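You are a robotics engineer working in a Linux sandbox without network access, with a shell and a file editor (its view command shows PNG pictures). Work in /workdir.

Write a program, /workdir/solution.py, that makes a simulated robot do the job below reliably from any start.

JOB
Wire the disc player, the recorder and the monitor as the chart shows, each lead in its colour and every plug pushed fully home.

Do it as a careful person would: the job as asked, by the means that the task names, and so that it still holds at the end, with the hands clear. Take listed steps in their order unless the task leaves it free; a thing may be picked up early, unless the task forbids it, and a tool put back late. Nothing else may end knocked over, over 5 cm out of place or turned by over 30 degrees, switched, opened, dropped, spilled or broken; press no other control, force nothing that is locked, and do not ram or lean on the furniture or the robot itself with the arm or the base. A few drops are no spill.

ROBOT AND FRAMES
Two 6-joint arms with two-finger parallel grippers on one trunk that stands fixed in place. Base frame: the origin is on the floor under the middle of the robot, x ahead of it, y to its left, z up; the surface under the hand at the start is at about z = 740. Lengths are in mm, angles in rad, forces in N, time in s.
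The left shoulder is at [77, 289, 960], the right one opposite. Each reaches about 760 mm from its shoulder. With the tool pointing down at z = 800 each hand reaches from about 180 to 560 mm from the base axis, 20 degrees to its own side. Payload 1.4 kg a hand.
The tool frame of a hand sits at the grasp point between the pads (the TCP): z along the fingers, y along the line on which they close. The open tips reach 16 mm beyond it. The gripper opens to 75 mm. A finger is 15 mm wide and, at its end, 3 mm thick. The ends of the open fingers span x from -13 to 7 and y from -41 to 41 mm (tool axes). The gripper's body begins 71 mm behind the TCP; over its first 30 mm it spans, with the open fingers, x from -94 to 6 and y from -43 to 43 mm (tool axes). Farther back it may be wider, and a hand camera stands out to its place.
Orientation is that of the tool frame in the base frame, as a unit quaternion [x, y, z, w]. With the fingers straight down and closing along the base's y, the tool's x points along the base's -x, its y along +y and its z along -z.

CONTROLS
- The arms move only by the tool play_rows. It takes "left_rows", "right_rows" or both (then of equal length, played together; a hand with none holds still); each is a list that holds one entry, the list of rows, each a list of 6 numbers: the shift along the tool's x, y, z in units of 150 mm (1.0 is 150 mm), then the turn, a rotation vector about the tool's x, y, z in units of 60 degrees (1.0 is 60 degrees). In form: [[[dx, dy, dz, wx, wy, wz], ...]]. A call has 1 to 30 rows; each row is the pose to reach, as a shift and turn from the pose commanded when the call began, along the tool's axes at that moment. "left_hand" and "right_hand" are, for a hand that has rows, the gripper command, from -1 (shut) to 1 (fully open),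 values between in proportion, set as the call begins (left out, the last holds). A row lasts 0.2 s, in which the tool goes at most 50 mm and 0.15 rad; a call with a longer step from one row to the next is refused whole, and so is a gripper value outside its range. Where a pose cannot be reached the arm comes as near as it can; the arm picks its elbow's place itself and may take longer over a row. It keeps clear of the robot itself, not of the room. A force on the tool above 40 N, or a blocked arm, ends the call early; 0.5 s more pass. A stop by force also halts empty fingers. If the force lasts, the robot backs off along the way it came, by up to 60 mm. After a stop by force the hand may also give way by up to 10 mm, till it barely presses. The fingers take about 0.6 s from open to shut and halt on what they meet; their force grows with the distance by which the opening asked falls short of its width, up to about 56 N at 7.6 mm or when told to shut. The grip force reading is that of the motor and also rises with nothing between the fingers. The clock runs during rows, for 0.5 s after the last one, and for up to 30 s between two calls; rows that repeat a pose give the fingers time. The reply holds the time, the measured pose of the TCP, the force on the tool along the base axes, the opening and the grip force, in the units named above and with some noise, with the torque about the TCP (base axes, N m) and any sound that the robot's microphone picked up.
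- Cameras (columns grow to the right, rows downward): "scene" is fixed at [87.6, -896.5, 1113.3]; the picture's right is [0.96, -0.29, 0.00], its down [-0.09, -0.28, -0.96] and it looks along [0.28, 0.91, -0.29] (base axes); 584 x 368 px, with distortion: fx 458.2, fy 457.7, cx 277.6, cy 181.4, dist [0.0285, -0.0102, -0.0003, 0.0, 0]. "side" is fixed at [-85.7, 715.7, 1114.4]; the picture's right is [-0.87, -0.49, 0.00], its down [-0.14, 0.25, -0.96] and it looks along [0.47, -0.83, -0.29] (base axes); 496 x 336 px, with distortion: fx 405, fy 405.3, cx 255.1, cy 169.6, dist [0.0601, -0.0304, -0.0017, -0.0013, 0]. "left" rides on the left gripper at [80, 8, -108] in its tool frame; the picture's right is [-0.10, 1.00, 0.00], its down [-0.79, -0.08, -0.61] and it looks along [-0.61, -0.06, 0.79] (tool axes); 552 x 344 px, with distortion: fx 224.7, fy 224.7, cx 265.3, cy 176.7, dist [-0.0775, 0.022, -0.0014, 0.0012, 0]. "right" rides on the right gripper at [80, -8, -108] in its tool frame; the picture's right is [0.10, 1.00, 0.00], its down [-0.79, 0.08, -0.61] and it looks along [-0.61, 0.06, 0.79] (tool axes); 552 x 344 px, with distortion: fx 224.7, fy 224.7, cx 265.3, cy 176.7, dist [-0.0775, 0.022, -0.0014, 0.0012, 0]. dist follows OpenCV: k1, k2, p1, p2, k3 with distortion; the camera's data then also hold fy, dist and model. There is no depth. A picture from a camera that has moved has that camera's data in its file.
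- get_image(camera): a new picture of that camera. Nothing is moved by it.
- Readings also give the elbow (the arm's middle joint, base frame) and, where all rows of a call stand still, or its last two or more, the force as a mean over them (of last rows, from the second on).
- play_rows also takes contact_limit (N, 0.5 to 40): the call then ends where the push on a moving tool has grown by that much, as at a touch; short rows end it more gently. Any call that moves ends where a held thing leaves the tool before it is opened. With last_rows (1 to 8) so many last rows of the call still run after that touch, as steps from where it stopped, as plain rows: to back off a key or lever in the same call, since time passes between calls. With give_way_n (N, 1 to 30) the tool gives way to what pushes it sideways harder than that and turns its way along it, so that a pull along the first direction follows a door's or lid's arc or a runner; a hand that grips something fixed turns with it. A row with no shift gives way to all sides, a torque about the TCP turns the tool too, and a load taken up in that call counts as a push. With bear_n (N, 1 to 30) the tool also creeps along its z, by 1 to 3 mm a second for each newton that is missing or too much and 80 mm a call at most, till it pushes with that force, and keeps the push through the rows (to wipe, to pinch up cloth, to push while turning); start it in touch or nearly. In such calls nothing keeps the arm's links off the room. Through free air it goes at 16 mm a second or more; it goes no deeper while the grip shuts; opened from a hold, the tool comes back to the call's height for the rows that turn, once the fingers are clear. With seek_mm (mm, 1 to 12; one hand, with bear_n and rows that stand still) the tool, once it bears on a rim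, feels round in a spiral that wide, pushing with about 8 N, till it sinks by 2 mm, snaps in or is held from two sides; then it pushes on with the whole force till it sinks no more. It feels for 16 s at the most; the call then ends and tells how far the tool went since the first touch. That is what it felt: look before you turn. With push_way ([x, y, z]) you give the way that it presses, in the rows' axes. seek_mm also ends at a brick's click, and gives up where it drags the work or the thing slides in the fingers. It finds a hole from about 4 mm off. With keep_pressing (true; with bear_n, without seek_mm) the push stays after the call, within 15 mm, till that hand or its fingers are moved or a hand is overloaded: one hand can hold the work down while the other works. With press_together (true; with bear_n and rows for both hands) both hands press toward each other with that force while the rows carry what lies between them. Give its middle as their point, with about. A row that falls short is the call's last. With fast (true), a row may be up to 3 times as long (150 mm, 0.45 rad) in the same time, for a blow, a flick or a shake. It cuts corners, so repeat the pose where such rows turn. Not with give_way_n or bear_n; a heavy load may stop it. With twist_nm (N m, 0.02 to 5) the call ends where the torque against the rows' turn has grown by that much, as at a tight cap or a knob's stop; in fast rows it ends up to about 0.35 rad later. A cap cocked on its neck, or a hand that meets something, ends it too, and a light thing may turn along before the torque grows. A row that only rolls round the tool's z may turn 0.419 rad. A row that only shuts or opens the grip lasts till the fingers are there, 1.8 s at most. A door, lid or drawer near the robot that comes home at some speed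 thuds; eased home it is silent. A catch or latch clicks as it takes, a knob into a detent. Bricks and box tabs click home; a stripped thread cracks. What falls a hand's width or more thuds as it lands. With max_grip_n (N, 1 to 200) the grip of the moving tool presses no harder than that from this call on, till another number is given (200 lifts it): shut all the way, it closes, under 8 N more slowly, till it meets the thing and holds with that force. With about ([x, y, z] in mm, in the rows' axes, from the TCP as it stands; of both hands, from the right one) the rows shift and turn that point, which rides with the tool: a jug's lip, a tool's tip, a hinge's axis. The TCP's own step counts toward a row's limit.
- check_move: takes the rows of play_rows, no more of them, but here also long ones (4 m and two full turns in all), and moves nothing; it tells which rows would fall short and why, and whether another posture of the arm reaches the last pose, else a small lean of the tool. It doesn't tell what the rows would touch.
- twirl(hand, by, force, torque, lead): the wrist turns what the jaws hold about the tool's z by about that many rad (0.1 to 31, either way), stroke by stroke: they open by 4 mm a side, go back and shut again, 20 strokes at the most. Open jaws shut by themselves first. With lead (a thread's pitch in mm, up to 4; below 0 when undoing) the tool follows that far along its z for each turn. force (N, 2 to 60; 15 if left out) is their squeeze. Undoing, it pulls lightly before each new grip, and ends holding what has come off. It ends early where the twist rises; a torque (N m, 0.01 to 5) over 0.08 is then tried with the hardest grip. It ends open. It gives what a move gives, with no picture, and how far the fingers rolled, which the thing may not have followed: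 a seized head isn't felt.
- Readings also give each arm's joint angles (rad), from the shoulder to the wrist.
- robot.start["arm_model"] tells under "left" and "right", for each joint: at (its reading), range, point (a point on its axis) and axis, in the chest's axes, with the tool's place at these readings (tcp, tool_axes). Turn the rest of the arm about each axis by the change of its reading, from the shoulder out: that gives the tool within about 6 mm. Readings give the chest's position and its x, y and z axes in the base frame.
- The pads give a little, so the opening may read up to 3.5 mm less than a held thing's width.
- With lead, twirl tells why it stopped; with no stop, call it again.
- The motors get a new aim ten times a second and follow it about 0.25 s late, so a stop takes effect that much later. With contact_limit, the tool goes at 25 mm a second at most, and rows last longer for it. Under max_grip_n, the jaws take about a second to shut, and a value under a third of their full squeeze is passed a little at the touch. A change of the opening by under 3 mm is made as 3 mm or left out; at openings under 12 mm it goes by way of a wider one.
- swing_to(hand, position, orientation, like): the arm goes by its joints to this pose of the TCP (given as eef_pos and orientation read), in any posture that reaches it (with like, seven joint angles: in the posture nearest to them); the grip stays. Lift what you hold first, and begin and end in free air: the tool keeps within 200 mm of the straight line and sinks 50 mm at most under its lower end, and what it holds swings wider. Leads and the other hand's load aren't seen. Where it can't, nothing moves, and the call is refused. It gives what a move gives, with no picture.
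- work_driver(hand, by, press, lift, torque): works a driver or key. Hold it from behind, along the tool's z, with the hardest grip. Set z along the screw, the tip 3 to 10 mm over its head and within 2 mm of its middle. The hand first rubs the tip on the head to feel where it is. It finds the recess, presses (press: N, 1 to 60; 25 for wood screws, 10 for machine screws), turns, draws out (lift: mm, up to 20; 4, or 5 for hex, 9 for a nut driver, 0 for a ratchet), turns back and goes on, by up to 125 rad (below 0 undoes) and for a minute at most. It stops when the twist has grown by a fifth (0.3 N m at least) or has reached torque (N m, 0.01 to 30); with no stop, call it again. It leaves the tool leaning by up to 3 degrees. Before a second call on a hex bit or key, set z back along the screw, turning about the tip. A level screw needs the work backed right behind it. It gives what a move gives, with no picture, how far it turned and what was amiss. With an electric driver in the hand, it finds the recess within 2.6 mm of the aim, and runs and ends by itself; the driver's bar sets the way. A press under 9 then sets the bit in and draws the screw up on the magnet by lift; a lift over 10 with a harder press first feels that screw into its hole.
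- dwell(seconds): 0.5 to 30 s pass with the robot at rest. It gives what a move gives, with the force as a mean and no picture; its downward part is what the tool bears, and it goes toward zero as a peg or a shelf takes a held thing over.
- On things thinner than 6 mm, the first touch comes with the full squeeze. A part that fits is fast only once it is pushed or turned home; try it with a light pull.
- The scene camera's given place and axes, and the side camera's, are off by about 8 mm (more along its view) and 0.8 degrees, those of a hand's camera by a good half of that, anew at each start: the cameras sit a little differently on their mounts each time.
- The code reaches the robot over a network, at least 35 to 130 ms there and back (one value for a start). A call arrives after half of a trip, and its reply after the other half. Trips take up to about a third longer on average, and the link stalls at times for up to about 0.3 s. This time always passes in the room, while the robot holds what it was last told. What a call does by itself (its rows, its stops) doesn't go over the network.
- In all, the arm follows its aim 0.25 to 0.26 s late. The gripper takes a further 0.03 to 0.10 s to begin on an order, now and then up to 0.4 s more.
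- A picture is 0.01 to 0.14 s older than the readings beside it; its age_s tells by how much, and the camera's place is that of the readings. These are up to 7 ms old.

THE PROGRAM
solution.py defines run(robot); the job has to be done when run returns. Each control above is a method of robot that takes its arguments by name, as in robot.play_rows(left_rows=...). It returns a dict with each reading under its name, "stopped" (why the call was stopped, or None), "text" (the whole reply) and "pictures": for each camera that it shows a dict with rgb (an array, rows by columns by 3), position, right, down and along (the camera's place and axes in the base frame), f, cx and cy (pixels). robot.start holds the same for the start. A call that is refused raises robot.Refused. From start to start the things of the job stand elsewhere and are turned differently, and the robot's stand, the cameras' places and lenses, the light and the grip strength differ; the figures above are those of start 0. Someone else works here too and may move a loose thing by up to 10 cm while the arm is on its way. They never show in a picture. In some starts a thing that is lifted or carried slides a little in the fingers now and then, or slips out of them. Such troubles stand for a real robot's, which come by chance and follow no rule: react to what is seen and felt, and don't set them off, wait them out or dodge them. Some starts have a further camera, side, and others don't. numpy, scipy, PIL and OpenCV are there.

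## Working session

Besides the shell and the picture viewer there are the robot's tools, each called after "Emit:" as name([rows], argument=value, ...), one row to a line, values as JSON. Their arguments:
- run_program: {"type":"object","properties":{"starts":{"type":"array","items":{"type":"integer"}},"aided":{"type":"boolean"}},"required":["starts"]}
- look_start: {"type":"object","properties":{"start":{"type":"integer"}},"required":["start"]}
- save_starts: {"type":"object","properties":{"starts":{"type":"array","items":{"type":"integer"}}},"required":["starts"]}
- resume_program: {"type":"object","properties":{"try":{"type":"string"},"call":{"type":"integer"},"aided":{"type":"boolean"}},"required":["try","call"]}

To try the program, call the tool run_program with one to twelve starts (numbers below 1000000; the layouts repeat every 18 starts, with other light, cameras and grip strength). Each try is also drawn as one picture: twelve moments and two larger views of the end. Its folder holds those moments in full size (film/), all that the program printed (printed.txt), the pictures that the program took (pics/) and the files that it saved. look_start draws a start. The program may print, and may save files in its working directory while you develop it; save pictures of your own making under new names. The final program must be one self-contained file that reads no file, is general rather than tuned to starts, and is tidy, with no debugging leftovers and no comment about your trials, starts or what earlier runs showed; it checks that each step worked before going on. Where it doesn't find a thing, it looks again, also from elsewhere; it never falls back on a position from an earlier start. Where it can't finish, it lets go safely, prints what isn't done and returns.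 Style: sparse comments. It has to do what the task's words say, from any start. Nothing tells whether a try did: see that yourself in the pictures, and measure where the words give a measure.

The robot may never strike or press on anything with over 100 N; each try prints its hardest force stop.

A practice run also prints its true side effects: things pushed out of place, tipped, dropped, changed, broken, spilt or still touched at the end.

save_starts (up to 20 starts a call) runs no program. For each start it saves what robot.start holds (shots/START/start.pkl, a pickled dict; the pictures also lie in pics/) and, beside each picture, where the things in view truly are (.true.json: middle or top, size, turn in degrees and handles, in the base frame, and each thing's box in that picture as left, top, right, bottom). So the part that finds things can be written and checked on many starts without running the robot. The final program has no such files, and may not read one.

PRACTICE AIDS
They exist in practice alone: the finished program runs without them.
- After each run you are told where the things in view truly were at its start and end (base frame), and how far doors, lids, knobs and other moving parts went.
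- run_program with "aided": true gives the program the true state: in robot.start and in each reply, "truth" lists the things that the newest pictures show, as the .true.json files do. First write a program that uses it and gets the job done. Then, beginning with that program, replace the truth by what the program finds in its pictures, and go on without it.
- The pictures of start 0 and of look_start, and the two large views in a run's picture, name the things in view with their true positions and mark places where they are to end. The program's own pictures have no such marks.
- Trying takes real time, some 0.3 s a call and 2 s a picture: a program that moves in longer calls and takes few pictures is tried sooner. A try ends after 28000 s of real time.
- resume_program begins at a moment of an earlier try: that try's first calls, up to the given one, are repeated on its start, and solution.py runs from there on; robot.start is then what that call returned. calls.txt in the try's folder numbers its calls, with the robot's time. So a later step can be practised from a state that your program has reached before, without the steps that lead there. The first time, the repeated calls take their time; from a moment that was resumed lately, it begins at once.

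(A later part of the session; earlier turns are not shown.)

View /workdir/w/a.png

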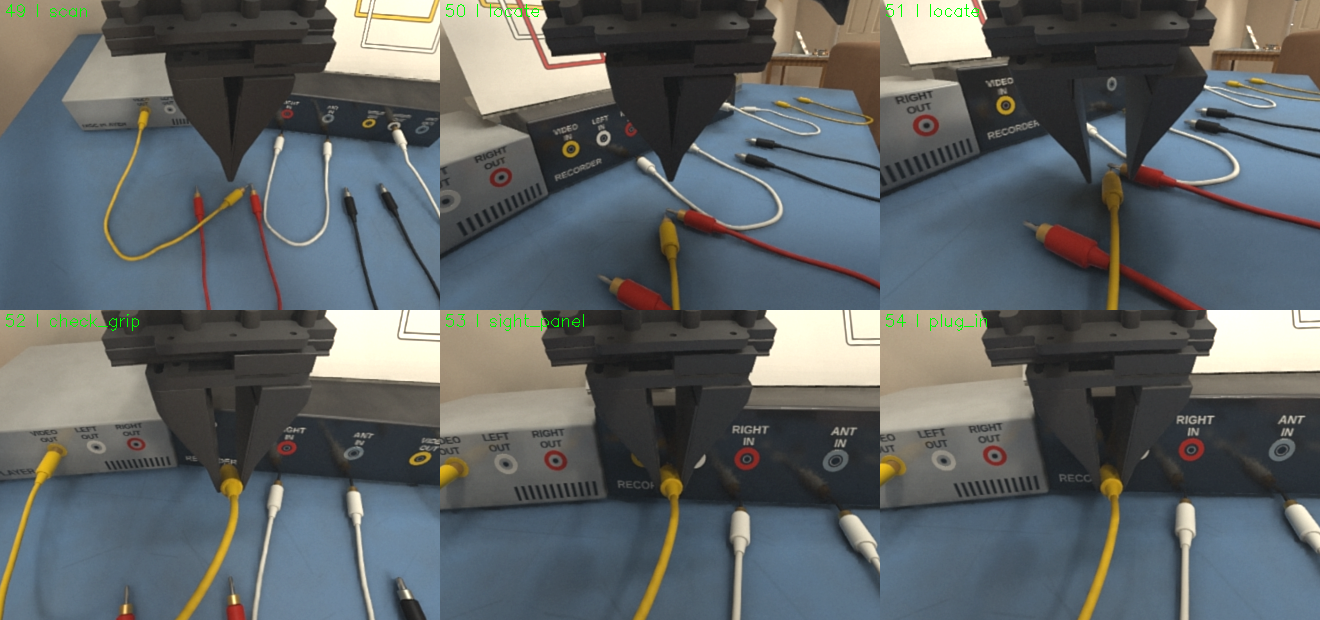

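```bash
cd /workdir && ls && ls w && wc -l w/core.py w/plugs.py w/job.py && cat w/job.py
```

```text
pics
runs
shots
solution.py
start0
w
__pycache__
a.png
b.png
ba0.pkl
ba0.py
ba1.py
ba2.pkl
ba2.py
c.png
cam.py
core.py
core_old.py
core_v2.py
core_v3.py
ctr
det.pkl
dev.py
ed.py
ex.py
fing0.py
fing1.py
held.pkl
held.py
job.py
job_old.py
job_v2.py
job_v3.py
kfit.py
kin.py
left_mean.png
lib.py
merge.py
merged.py
mont.py
mounts.pkl
ortho.py
panel.py
plugs.py
plugs_old.py
plugs_v2.py
plugs_v3.py
r2.py
rect0.py
rep.py
right_mean.png
seg.py
show.py
stiff.py
stub.py
t1.py
t10.py
t11.py
t12.py
t13.py
t14.py
t15.py
t16.py
t17.py
t18.py
t19.py
t2.py
t20.py
t21.py
t3.py
t30.py
t31.py
t32.py
t33.py
t4.py
t5.py
t6.py
t7.py
t8.py
t9.py
top.py
x1.py
x2.py
  578 w/core.py
  272 w/plugs.py
  614 w/job.py
 1464 total
from plugs import *
from scipy.optimize import linear_sum_assignment

# ---------------------------------------------------------------- the job

CHART = [('red', (0, 'RIGHT OUT'), (1, 'RIGHT IN')),
         ('white', (1, 'AUDIO OUT'), (2, 'AUDIO IN')),
         ('white', (0, 'LEFT OUT'), (1, 'LEFT IN')),
         ('yellow', (0, 'VIDEO OUT'), (1, 'VIDEO IN')),
         ('black', (1, 'ANT OUT'), (2, 'ANT IN')),
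         ('yellow', (1, 'VIDEO OUT'), (2, 'VIDEO IN'))]
CABLE = 325.
PITCH = np.radians(28)
OPEN = 24.
GIVE = .33  # mm a newton by which the arm bends beyond its readings
STANDS = (10.5, 11.5, 14.)  # the push that each device takes without sliding, N
GRIP = np.array([.85, 0, 11.45])  # a held plug's centre in the tool frame
AXIS = tool_axes(0, PITCH)[0]
GRIPS = [(0, PITCH), (0, 0), (np.pi, PITCH), (np.pi, 0)]  # the hand's heading from the plug's, and its pitch


class Failed(Exception):
    pass


class Tangled(Failed):
    """The plug cannot be taken from where it lies."""


class Lead:
    def __init__(self, colour, *sockets):
        self.colour, self.sockets = colour, sockets
        self.open = list(sockets)
        self.plugs, self.misses = [], []


class Job:
    def __init__(self, robot):
        self.robot, self.world = robot, World()
        self.arms = [Arm(robot, side) for side in ('left', 'right')]
        self.leads = [Lead(*link) for link in CHART]
        for arm, other in zip(self.arms, self.arms[::-1]):
            view = View(robot.start['pictures'][arm.side])
            arm.mount, _ = fit_mount([(view, arm.width)], arm.told_mount(view, *arm.home))
            arm.other = other

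    def note(self, *words):
        pass

    # ------------------------------------------------------------ seeing and moving

    def look(self, arm, **options):
        view = View(self.robot.get_image(camera=arm.side)['pictures'][arm.side])
        p, R = arm.told_mount(view, *arm.chain(arm.q)[:2])
        R = view.R @ R.T
        arm.arrive(arm.solve(view.p - R @ p, R, arm.q))
        view.free = finger_mask(view, arm.mount, arm.width)
        self.world.observe(arm, view, **options)
        view.maps = colour_maps(view)
        return view

    def joints(self, arm, p, R, q=None):
        return arm.solve(p, R, arm.q if q is None else q, lambda q: self.world.tool(arm, q))

    def move(self, arm, poses, opening=None, step=36., **options):
        """Go straight through the true poses, slowing down at the end."""
        poses = [self.world.tool(arm)] + poses
        turns = [turn_of(a[1].T @ b[1]) for a, b in zip(poses, poses[1:])]
        ends = np.cumsum([0] + [max(np.linalg.norm(b[0] - a[0]), 330 * np.linalg.norm(w), 1e-3)
                                for a, b, w in zip(poses, poses[1:], turns)])
        path, q, s = [], arm.q, 0.
        while s < ends[-1]:
            k = np.searchsorted(ends, s, 'right') - 1
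            s = min(s + np.clip(.65 * (ends[-1] - s), 2.5, step), ends[k + 1])
            t = (s - ends[k]) / (ends[k + 1] - ends[k])
            q = self.joints(arm, poses[k][0] + t * (poses[k + 1][0] - poses[k][0]), poses[k][1] @ turn(turns[k] * t), q)
            path.append(q)
        return arm.follow(path, int(step < 10), opening, **options)

    def route(self, arm, p, R, height):
        """Poses that lead up, across in front of the devices, and down to the pose."""
        if arm.other.sign * (self.world.tool(arm.other)[0][1] - p[1]) < 330:
            self.park(arm.other)
        p0, R0 = self.world.tool(arm)
        p, z = np.array(p, float), self.world.table + height
        a, b = p0 + UP * max(z - p0[2], 0), p + UP * max(z - p[2], 0)
        start, end = (np.array([np.arctan2(-M[0, 1], M[1, 1]), np.arcsin(-M[2, 0])]) for M in (R0, R))
        poses = [(a, R0)]
        n = int(max(np.linalg.norm(b - a) / 40, abs(end - start).max() / .5)) + 1
        for t in np.arange(1, n) / n:
            spot, (yaw, pitch) = a + (b - a) * t, start + (end - start) * t
            if all(self.world.known):
                room = 60 + 50 * (1 - pitch / PITCH)
                spot[0] -= max(room - self.world.clearance(spot + np.outer([-45, 0, 45], [0, 1, 0])).min(), 0)
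            poses.append((spot, tool_axes(yaw, pitch)))
        return poses + [(b, R), (p, R)]

    def travel(self, arm, p, R, opening=None, height=110.):
        self.move(arm, self.route(arm, p, R, height), opening, rest=2)

    def park(self, arm):
        if abs(self.world.tool(arm)[0] - [290, 400 * arm.sign, 930]).max() > 40:
            self.travel(arm, [290, 400 * arm.sign, 930], tool_axes(0, 0), 0)

    def scan(self, x, y):
        """A picture from above of the table about this point."""
        arm, spot = self.arms[int(y < 0)], np.array([x - 60, np.clip(y, -480, 480), 920])
        spot[0] -= max(115 - self.world.clearance(spot + np.outer([-60, 0, 60], [0, 1, 0])).min(), 0)
        spot[0] = np.clip(spot[0], 300, 420)
        self.travel(arm, spot, tool_axes(0, 0), 0)
        return self.look(arm, doubt=1.5)

    # ------------------------------------------------------------ finding the devices and the leads

    def survey(self):
        """Find the three panels, and with them the errors of both arms."""
        for back, aside, up in ((0, 0, 0), (-30, 70, -20), (20, -60, 20)):
            for arm in self.arms:
                for (x, y, z), yaw, pitch, opening in (((320, 40, 870), 0, 25, 75), ((330, 230, 860), 10, 25, 0),
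                                                       ((310, 400, 900), 0, 12, 75)):
                    self.travel(arm, [x - back, (y + aside) * arm.sign, z + up],
                                tool_axes(*np.radians([yaw * arm.sign, pitch])), opening)
                    self.look(arm, search=True)
            if all(self.world.known) and all(map(self.world.calibrated, self.arms)):
                return
        raise Failed('a device was not found')

    def find_leads(self):
        found = []
        for x, ys in ((0, (-400, -250, -90, 90, 250, 400)), (480, (330, 170, 10, -170, -330))):
            for y in ys:
                found += lying_plugs(self.scan(x, y), self.world, COLOURS)
            found = merged(found)
            if all(sum(p.colour == c and p.worth > .5 for p in found) >= 2 * sum(c == link[0] for link in CHART)
                   for c in COLOURS):
                break
        self.note('found', found)
        for colour in COLOURS:
            leads = sorted((lead for lead in self.leads if lead.colour == colour), key=lambda lead: lead.sockets[0][0])
            plugs = [p for p in found if p.colour == colour][:6]
            plugs += [Plug(colour, self.front_of(lead)) for lead in leads for _ in lead.sockets]
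            pairs = min(pairings(plugs, len(leads)), key=lambda pairs: sum(unlike_ends(*pair) for pair in pairs))
            for lead, pair in zip(leads, sorted(pairs, key=lambda pair: -max(pair, key=lambda p: p.worth).centre[1])):
                lead.plugs = pair
                for plug in pair:
                    plug.cable = trace(plug)

    def front_of(self, lead):
        middle = np.mean([self.world.socket(*socket)[0] for socket in lead.sockets], 0)
        return np.array([middle[0] - 130, middle[1], self.world.table + RADIUS])

    def loop(self, lead):
        """Roughly where the lead hangs once both its plugs are in."""
        (a, way_a), (b, way_b) = (self.world.socket(*socket) for socket in lead.sockets)
        legs = [spot - np.outer((0, 10, 20, 30), way) for spot, way in ((a, way_a), (b, way_b))]
        a, b, t = a - 40 * way_a, b - 40 * way_b, np.linspace(0, 1, 50)[:, None]
        for k in range(20, 260, 4):
            X = (1 - t) ** 2 * (a * (1 + 2 * t) - 3 * t * k * way_a) + t ** 2 * (b * (3 - 2 * t) - 3 * (1 - t) * k * way_b)
            if np.linalg.norm(np.diff(X, axis=0), axis=1).sum() > CABLE:
                break
        return np.vstack([legs[0], X, legs[1][::-1]])

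    def loops(self):
        return [self.loop(lead) for lead in self.leads if not lead.open]

    def points(self, leads):
        """Where these leads hang or lie."""
        return np.vstack([np.empty((0, 3))] + [self.loop(lead) for lead in leads if not lead.open]
                         + [spot.centre for lead in leads for plug in lead.plugs for spot in plug.cable]
                         + [plug.points(np.arange(-20, 30, 10)) for lead in leads for plug in lead.plugs])

    def others(self, lead):
        return self.points([other for other in self.leads if other is not lead])

    def next_lead(self, leads):
        """The lead to begin with, so that no plug has a cable beside or over it when its turn comes."""
        def harm(a, b):
            gaps = np.array([np.linalg.norm((loops[a] - p.centre)[:, :2], axis=1).min() for p in b.plugs])
            middle, way = np.mean([p.centre for p in a.plugs], 0), unit(sum(ahead(p.yaw) for p in a.plugs))
            on_top = any(-170 < (p.centre - middle) @ way < 0 and abs((p.centre - middle) @ np.cross(UP, way)) < 48
                         for p in b.plugs)
            under = np.array([within(loops[a], p.centre) for p in sorted(b.plugs, key=lambda p: -p.centre[1])])
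            spanned = np.array([within(loops[a], spot) for spot in loops[b][[2, -3]]])
            wraps = len(under) == 2 and abs(under - (spanned > .5)).sum() * (.7 * under.max() - .4 * under.min())
            return (np.clip((34 - gaps) / 16, 0, 1).sum() + .4 * on_top + wraps
                    + 1.5 * sum(crowding(p, self.points([b])) for p in a.plugs))

        loops = {lead: self.loop(lead) for lead in leads}
        cost = {(a, b): harm(a, b) for a, b in itertools.permutations(leads, 2)}
        order = min(itertools.permutations(leads),
                    key=lambda order: round(sum(cost[pair] for pair in itertools.combinations(order, 2)), 1))
        self.note('order', [(l.colour, l.sockets[0][0]) for l in order], sum(cost[pair] for pair in itertools.combinations(order, 2)))
        return order[0]

    def assign(self, lead, colour, found):
        """Update the loose plugs of a colour from those found. Tells whether all of this lead's are among them."""
        old = [(other, p) for other in self.leads if other.colour == colour for p in other.plugs]
        cost = np.array([[70. if other is lead else 120.] * (len(found) + len(old)) for other, _ in old], ndmin=2)
        for (i, (other, was)), (j, now) in itertools.product(enumerate(old), enumerate(found)):
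            gap = np.linalg.norm(was.centre - now.centre)
            cost[i, j] = (min(.2 * gap, 35) if other is lead else gap) + 20 / (1 + 2 * now.worth)
            cost[i, j] += sum(max(np.linalg.norm(now.centre - s) - CABLE - 30, 0) for s in self.fixed(other))
        picks = linear_sum_assignment(cost)[1]
        if any(other is lead and j >= len(found) for (other, _), j in zip(old, picks)):
            return False
        for (_, plug), j in zip(old, picks):
            if j < len(found):
                plug.become(found[j])
        return True

    def fixed(self, lead):
        return [self.world.socket(*socket)[0] for socket in lead.sockets if socket not in lead.open]

    def refind(self, lead):
        """Look again for the lead's loose plugs, and note where the others lie now."""
        x, y = np.mean([p.centre for p in lead.plugs], 0)[:2]
        for spot in self.fixed(lead):
            y = np.clip(y, spot[1] - 150, spot[1] + 150)
        colours = [colour for colour in COLOURS if any(other.plugs for other in self.leads if other.colour == colour)]
        found = []
        for dx, dy, least in ((0, 0, .3), (60, 100, .3), (60, -100, .3), (-60, 240, .2), (-60, -240, .12)):
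            found = merged(found + lying_plugs(self.scan(x + dx, y + dy), self.world, colours))
            self.note('refind', [p for p in found if p.colour == lead.colour])
            if self.assign(lead, lead.colour, [p for p in found if p.colour == lead.colour and p.worth > least]):
                for colour in colours:
                    if colour != lead.colour:
                        self.assign(None, colour, [p for p in found if p.colour == colour and p.worth > .3])
                return
        raise Failed('a %s plug was not found' % lead.colour)

    # ------------------------------------------------------------ taking and carrying a plug

    def grasp_pose(self, plug, grip, lift=0., shift=0.):
        R = tool_axes(plug.yaw + grip[0], grip[1])
        return np.r_[plug.centre[:2], self.world.table + RADIUS + lift] + shift - R @ GRIP, R

    def clear(self, p, R):
        """Whether the hand stays off the devices, and the open fingers off the plugs that are in."""
        X = p + HAND @ R.T
        if (self.world.clearance(X) < np.where(X[:, 2] > self.world.table + 92, -20, 8)).any():
            return False
        sockets = [self.world.socket(*s) for lead in self.leads for s in lead.sockets if s not in lead.open]
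        x, y, z = ((np.reshape([spot - way * s for spot, way in sockets for s in (5, 15, 25, 35)], (-1, 3)) - p) @ R).T
        front, thick = np.interp(-z, -FINGER_FRONT[:, 2], FINGER_FRONT[:, 0]), np.interp(-z, *(FINGER_BACK * [0, 1, -1]).T[:0:-1])
        return not ((front - 4 < x) & (x < 14) & (abs(y) < OPEN / 2 + thick + 3) & (z < 15)).any()

    def reach(self, arm, p, R):
        return arm.reaches(p, R, lambda q: self.world.tool(arm, q)) - .07

    def can_grip(self, arm, spot, grip, spare=0.):
        pose = self.grasp_pose(spot, grip)
        return self.clear(*pose) and self.reach(arm, *pose) > -spare

    def locate(self, arm, plug, reach):
        """Correct the plug's place from a near picture. Gives the picture, and how far off the plug was."""
        view = self.look(arm)
        seen = lying_plugs(view, self.world, [plug.colour], plug.centre, reach, plug.yaw)
        self.note('seen', seen)
        best = max(seen, key=lambda p: p.worth - .15 * (np.linalg.norm(p.centre - plug.centre) > 8), default=None)
        if best is None or best.worth < .1 + .15 * (np.linalg.norm(best.centre - plug.centre) > 8):
            return view, None
        gap = np.linalg.norm(best.centre - plug.centre)
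        plug.centre, plug.yaw = best.centre, best.yaw
        return view, gap

    def reach_for(self, arm, lead, plug, grip):
        """Bring the open fingers just above the plug, with other cables swept aside."""
< truncated lines 356-420 >
...     spot, way = self.world.socket(*socket)
        R = tool_axes(self.world.place(socket[0])[2], PITCH - nod)
        return spot + way * depth + UP * lift - R @ tip, R

    def offset(self, arm, socket, tip):
        """The pin's tip from the socket: depth, left, up."""
        (p, R), (spot, way) = self.world.tool(arm), self.world.socket(*socket)
        return np.array([way, np.cross(UP, way), UP]) @ (p + R @ tip - spot)

    def sight_panel(self, arm, d, **options):
        """A picture that is sure to show where panel d stands."""
        view = self.look(arm, **options)
        return sum(mark[0] == d for mark in view.marks) >= 2 or self.world.recover(arm, view, d)

    def check_grip(self, arm, socket, colour, tip):
        """Carry the plug before its socket, dip it against the table's blue and see where its tip is."""
        self.carry(arm, *self.socket_pose(socket, tip, -75, 25, PITCH - .1))
        seen = tip_error(self.look(arm), arm.mount, tip, AXIS)
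        self.note('tip', seen and seen[0])
        if seen is None:
            return tip
        error = seen[0] - (1.5 if colour == 'black' else -.5)
        if abs(error) > 5:
            raise Failed('a %s plug sat askew in the fingers' % colour)
        rise = error * (.25 if error > 0 else .7)  # a tip that shows high has mostly slid ahead
        normal = tool_axes(0, PITCH)[2]
        return tip + normal * rise + AXIS * (error - rise * (seen[1] @ normal)) / (seen[1] @ AXIS)

    def line_up(self, arm, socket, tip):
        """Bring the pin just before the socket, guided by the panel's print."""
        self.move(arm, [self.socket_pose(socket, tip, -32, 15), self.socket_pose(socket, tip, -25)], step=25)
        if not self.sight_panel(arm, socket[0]):
            self.move(arm, [self.socket_pose(socket, tip, -90, 35)], rest=2)
            if not self.sight_panel(arm, socket[0]):
                raise Failed('the %s was lost from sight' % PANELS[socket[0]].name.lower())
            self.move(arm, [self.socket_pose(socket, tip, -32, 15), self.socket_pose(socket, tip, -25)], step=25)
            self.look(arm)
        self.move(arm, [self.socket_pose(socket, tip, -11)], step=8)
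        self.look(arm)
        self.note('offset', self.offset(arm, socket, tip))
        for again in range(4):
            self.move(arm, [self.socket_pose(socket, tip, depth) for depth in [-17, -11] * bool(again) + [-4]], step=8)
            miss = np.linalg.norm(self.offset(arm, socket, tip)[1:])
            self.note('  last', self.offset(arm, socket, tip))
            if miss < 2:
                return
        if miss > 6:
            raise Tangled('a cable caught')

    def press(self, arm, socket, tip, force, depth=None, down=0., nod=0.):
        """Push along the socket with this force, and down, which keeps the device from sliding."""
        depth = self.offset(arm, socket, tip)[0] - GIVE * force if depth is None else depth
        q = self.joints(arm, *self.socket_pose(socket, tip, depth + np.copysign(4, force), nod=nod))
        way = np.sign(self.joints(arm, *self.socket_pose(socket, tip, depth + np.copysign(14, force), nod=nod), q) - q)
        push = self.world.socket(*socket)[1] * force - UP * down
        load = arm.jacobian(q, tip - AXIS * 5)[:3].T @ push / 1000 / STIFFNESS
        done = arm.send([q + arm.lead(q, way) + load] * 2)
        felt = self.offset(arm, socket, tip) - [GIVE * force * done, 0, 0]
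        self.note('push', force, down, felt, 'SNAP' * arm.snapped)
        return felt, done

    def relax(self, arm):
        arm.send([(arm.q + arm.order) / 2, arm.q, arm.q])

    def caught(self, arm, socket, tip):
        """Whether the socket holds the pin against a sideways move."""
        self.relax(arm)
        (p, R), way = self.world.tool(arm), self.world.socket(*socket)[1]
        before = self.offset(arm, socket, tip)[1]
        self.move(arm, [(p - way * 1.5 + np.cross(UP, way) * 8, R)], step=4, learn=False)
        self.note('sideways', self.offset(arm, socket, tip)[1] - before)
        return self.offset(arm, socket, tip)[1] - before < 5

    def enter(self, arm, socket, tip):
        """Set the pin into the socket's mouth. Gives how deep it sits, or None if it met the panel."""
        self.move(arm, [self.socket_pose(socket, tip, 2)], step=5, learn=False)
        for force in (3, 6, 9):
            felt, _ = self.press(arm, socket, tip, force)
        if arm.snapped or (felt[0] > 4.5 and abs(felt[1:]).max() < 4) or self.caught(arm, socket, tip):
            return felt[0]

    def seat(self, arm, socket, tip, depth):
        """Push harder and harder till the plug snaps home, at other tilts if it jams."""
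        stands = STANDS[socket[0]]
        for nod in (.01, .08, -.05):
            for force in range(12, 30, 2):
                felt, done = self.press(arm, socket, tip, force, depth, 1.15 * max(force - stands, 0), nod)
                slid = felt[0] > depth + 11
                if arm.snapped or slid or felt[2] < -6 or not done:
                    break
            self.relax(arm)
            self.world.loosen(socket[0], 3 + 5 * slid)
            if arm.snapped or felt[2] < -6:
                break
            stands -= 3 * slid
            self.sight_panel(arm, socket[0], doubt=2)
            depth = self.offset(arm, socket, tip)[0] + 1
        return arm.snapped

    def draw_out(self, arm, socket, tip):
        """Pull lightly. Tells whether the plug came free."""
        depth = self.offset(arm, socket, tip)[0]
        for force in (-3, -7, -11):
            self.press(arm, socket, tip, force, depth, max(-force - 7, 0))
            if self.offset(arm, socket, tip)[0] < -5:
                return True
        self.relax(arm)
        return self.offset(arm, socket, tip)[0] < 0

    def plug_in(self, arm, socket, colour, centre):
        for lift in (0, 2, -2.5, 4.5):
            tip = self.check_grip(arm, socket, colour, centre + AXIS * TIP[colour]) - tool_axes(0, PITCH)[2] * lift
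            self.line_up(arm, socket, tip)
            arm.snapped = False
            depth = self.enter(arm, socket, tip)
            if depth is not None and (self.seat(arm, socket, tip, depth) or not self.draw_out(arm, socket, tip)):
                self.note('RESULT', socket, 'heard' if arm.snapped else 'SILENT', 'stall %.1f' % depth, 'end', self.offset(arm, socket, tip))
                return
            self.move(arm, [self.socket_pose(socket, tip, -30)], step=15)
        raise Failed('a %s plug would not go in' % colour)

    # ------------------------------------------------------------ the whole

    def trouble(self, lead, spot, others):
        """The cost of gripping here, from what lies near and what has failed here before."""
        return 450 * crowding(spot, others) + 800 * sum(np.linalg.norm(spot.centre - at) < 14 for at in lead.misses)

    def inserting_arms(self, socket):
        return [arm for arm in self.arms if self.reach(arm, *self.socket_pose(socket, GRIP + AXIS * 31, 12)) > 0]

    def holds(self, spot):
        """The arms and grips that can take hold here."""
        arms = sorted(self.arms, key=lambda arm: -arm.sign * spot.centre[1])
        return [(arm, grip) for arm in arms for grip in GRIPS if self.can_grip(arm, spot, grip)]

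    def relay(self, lead, plug, socket):
        """The best way to lay a plug anew: the spot to grip, the arm, the grip, the spot's new place and the plug's."""
        loops, arms = self.loops(), self.inserting_arms(socket)
        others = np.vstack([self.others(lead)] + [p.points(np.arange(-40, 30, 10)) for p in lead.plugs if p is not plug]
                           + [spot - np.outer(range(0, 100, 10), ahead(0)) for spot in self.fixed(lead)])
        moves = []
        for spot in [plug] + plug.cable[3:22:2]:
            if spot is plug:
                ends = [[Plug(plug.colour, self.front_of(lead) + [dx, dy, 0], np.copysign(yaw, plug.yaw))] * 2
                        for dx, dy, yaw in itertools.product((30, 0, -30), range(-300, 301, 30), (0, .7, 1.4))]
            else:
                ends = [trail(plug, spot, -length * ahead(spot.yaw + bend))
                        for length in (45, 80, 115) for bend in np.arange(-3, 4) * .45]
            holds, cost = self.holds(spot), self.trouble(lead, spot, others) + 2 * np.linalg.norm(spot.centre - plug.centre)
            for place, result in ends * bool(holds):
                extra = (np.linalg.norm(place.centre - spot.centre) * .6 + self.trouble(lead, result, others)
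                         - 4 * np.linalg.norm((others - result.centre)[:, :2], axis=1).min(initial=40)
                         + sum(10 * max(np.linalg.norm(p.centre - s) - 220, 0) for s in self.fixed(lead) for p in (place, result))
                         + sum(400 * (within(loop, spot.centre) - within(loop, place.centre)) ** 2
                               + 150 * within(loop, result.centre) for loop in loops))
                moves.append((cost + extra, spot, holds, place, result))
        best = np.inf, None
        for cost, spot, holds, place, result in sorted(moves, key=lambda move: move[0]):
            if cost > best[0]:
                break
            hold = next((hold for hold in holds if self.can_grip(hold[0], place, hold[1])), None)
            if hold and self.clear(*self.grasp_pose(place, hold[1], shift=(spot.centre - place.centre) / 2)):
                if not any(self.can_grip(arm, result, GRIPS[0]) for arm in arms):
                    cost += 350 if self.clear(*self.grasp_pose(result, GRIPS[0])) else 900
                best = min(best, (cost, (spot, *hold, place, result)), key=lambda b: b[0])
        return best[1]

    def choose(self, lead):
        """The lead's next step, as a method and its arguments."""
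        others, options = self.others(lead), []
        for plug, socket in itertools.product(lead.plugs, lead.open):
            cost, spot = 0., self.world.socket(*socket)[0]
            for mate in (p for p in lead.plugs if p is not plug):
                side = 1 if socket == lead.sockets[0] else -1
                beyond = side * (spot[1] - mate.centre[1])
                cost += np.linalg.norm(mate.centre - spot) + 900 * (side * (plug.centre[1] - mate.centre[1]) < 0)
                cost += 600 * (beyond < 45) + 400 * (abs(beyond) < 45 and self.world.clearance(mate.centre) < 100)
            options.append((cost + 1500, plug, socket, None))
            for arm in self.inserting_arms(socket):
                if self.can_grip(arm, plug, GRIPS[0]):
                    options.append((cost + self.trouble(lead, plug, others) - .05 * arm.sign * spot[1], plug, socket, arm))
        for _, plug, socket, arm in sorted(options, key=lambda option: option[0]):
            if arm:
                return self.connect, plug, plug, arm, GRIPS[0], socket
            relay = self.relay(lead, plug, socket)
            if relay:
                return self.lay_anew, plug, *relay
        raise Failed('a %s plug lies out of reach' % lead.colour)

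    def take(self, lead, plug, arm, grip):
        """Lift a plug off the table. Gives its centre in the tool frame."""
        self.reach_for(arm, lead, plug, grip)
        centre = self.pinch(arm, plug, grip, 8, 13)
        p, R = self.world.tool(arm)
        self.haul(arm, [(p + UP * 25 - ahead(plug.yaw) * 12, R)])
        return centre

    def connect(self, lead, plug, spot, arm, grip, socket):
        centre = self.take(lead, spot, arm, grip)
        self.plug_in(arm, socket, lead.colour, GRIP + AXIS * (AXIS @ (centre - GRIP)))
        lead.open.remove(socket)
        lead.plugs.remove(plug)

    def lay_anew(self, lead, plug, spot, arm, grip, place, result):
        """Carry the plug to a better place, or draw it there by its cable, keeping low so as to tie no knot."""
        if spot is plug:
            self.take(lead, plug, arm, grip)
            self.carry(arm, *self.grasp_pose(place, grip, 40))
            self.put_down(arm, place, grip)
        else:
            self.travel(arm, *self.grasp_pose(spot, grip, 16), 0)
            arm.send([arm.order] * 2, OPEN)
            self.pinch(arm, spot, grip, .5, 5)
            shift = place.centre - spot.centre
            self.haul(arm, [self.grasp_pose(trail(plug, spot, shift * t)[0], grip, lift)
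                            for t, lift in ((.1, 7), (.4, 7), (.7, 7), (1, 2))], 20., step=12, learn=False)
        plug.centre = result.centre

    def attempt(self, lead, step, plug, spot, arm, grip, *goal):
        try:
            step(lead, plug, spot, arm, grip, *goal)
        except (Failed, self.robot.Refused) as why:
            print('Trying again:', why)
            self.note('FAILED', why)
            lead.misses += [spot.centre] * (1 + isinstance(why, Tangled))
            if 8 < arm.width < 20 and self.world.tool(arm)[0][2] > self.world.table + 30:
                self.put_down(arm, spot, grip)
            for d in range(3):
                self.world.loosen(d, 3)
        self.let_go(arm)

    def wire(self, lead):
        for _ in range(8):
            if lead.open:
                self.refind(lead)
                choice = self.choose(lead)
                self.note('next', choice[0].__name__, choice[1], choice[2] is not choice[1] and choice[2], choice[3].side, np.degrees(choice[4]), choice[5:])
                self.attempt(lead, *choice)

    def inspect(self):
        """Reopen any socket that is seen to be empty."""
        for y in (-280, -120, 40, 200, 360):
            empty = [mark[:2] for mark in self.scan(0, y).marks if mark[2] == 0 and mark[4] > .82]
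            self.note('empty', empty)
            for lead in self.leads:
                for d, label in lead.sockets:
                    if (d, PANELS[d].sockets[label][0]) in empty and (d, label) not in lead.open:
                        lead.open.append((d, label))
                        lead.plugs.append(Plug(lead.colour, self.front_of(lead)))

    def work(self):
        self.survey()
        self.find_leads()
        for _ in range(3):
            waiting = [lead for lead in self.leads if lead.open]
            while waiting:
                lead = self.next_lead(waiting)
                waiting.remove(lead)
                try:
                    self.wire(lead)
                except Failed as why:
                    print('Put off:', why)
                    self.note('PUT OFF', why)
            self.inspect()
            if not any(lead.open for lead in self.leads):
                break

    def finish(self):
        for lead in self.leads:
            for d, label in lead.open:
                print('Not done: no %s plug in %s of the %s' % (lead.colour, label, PANELS[d].name.lower()))
        for arm in self.arms:
            self.park(arm)


def run(robot):
    job = Job(robot)
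    try:
        job.work()
    except (Failed, robot.Refused) as why:
        print('Stopped:', why)
    finally:
        job.finish()
```

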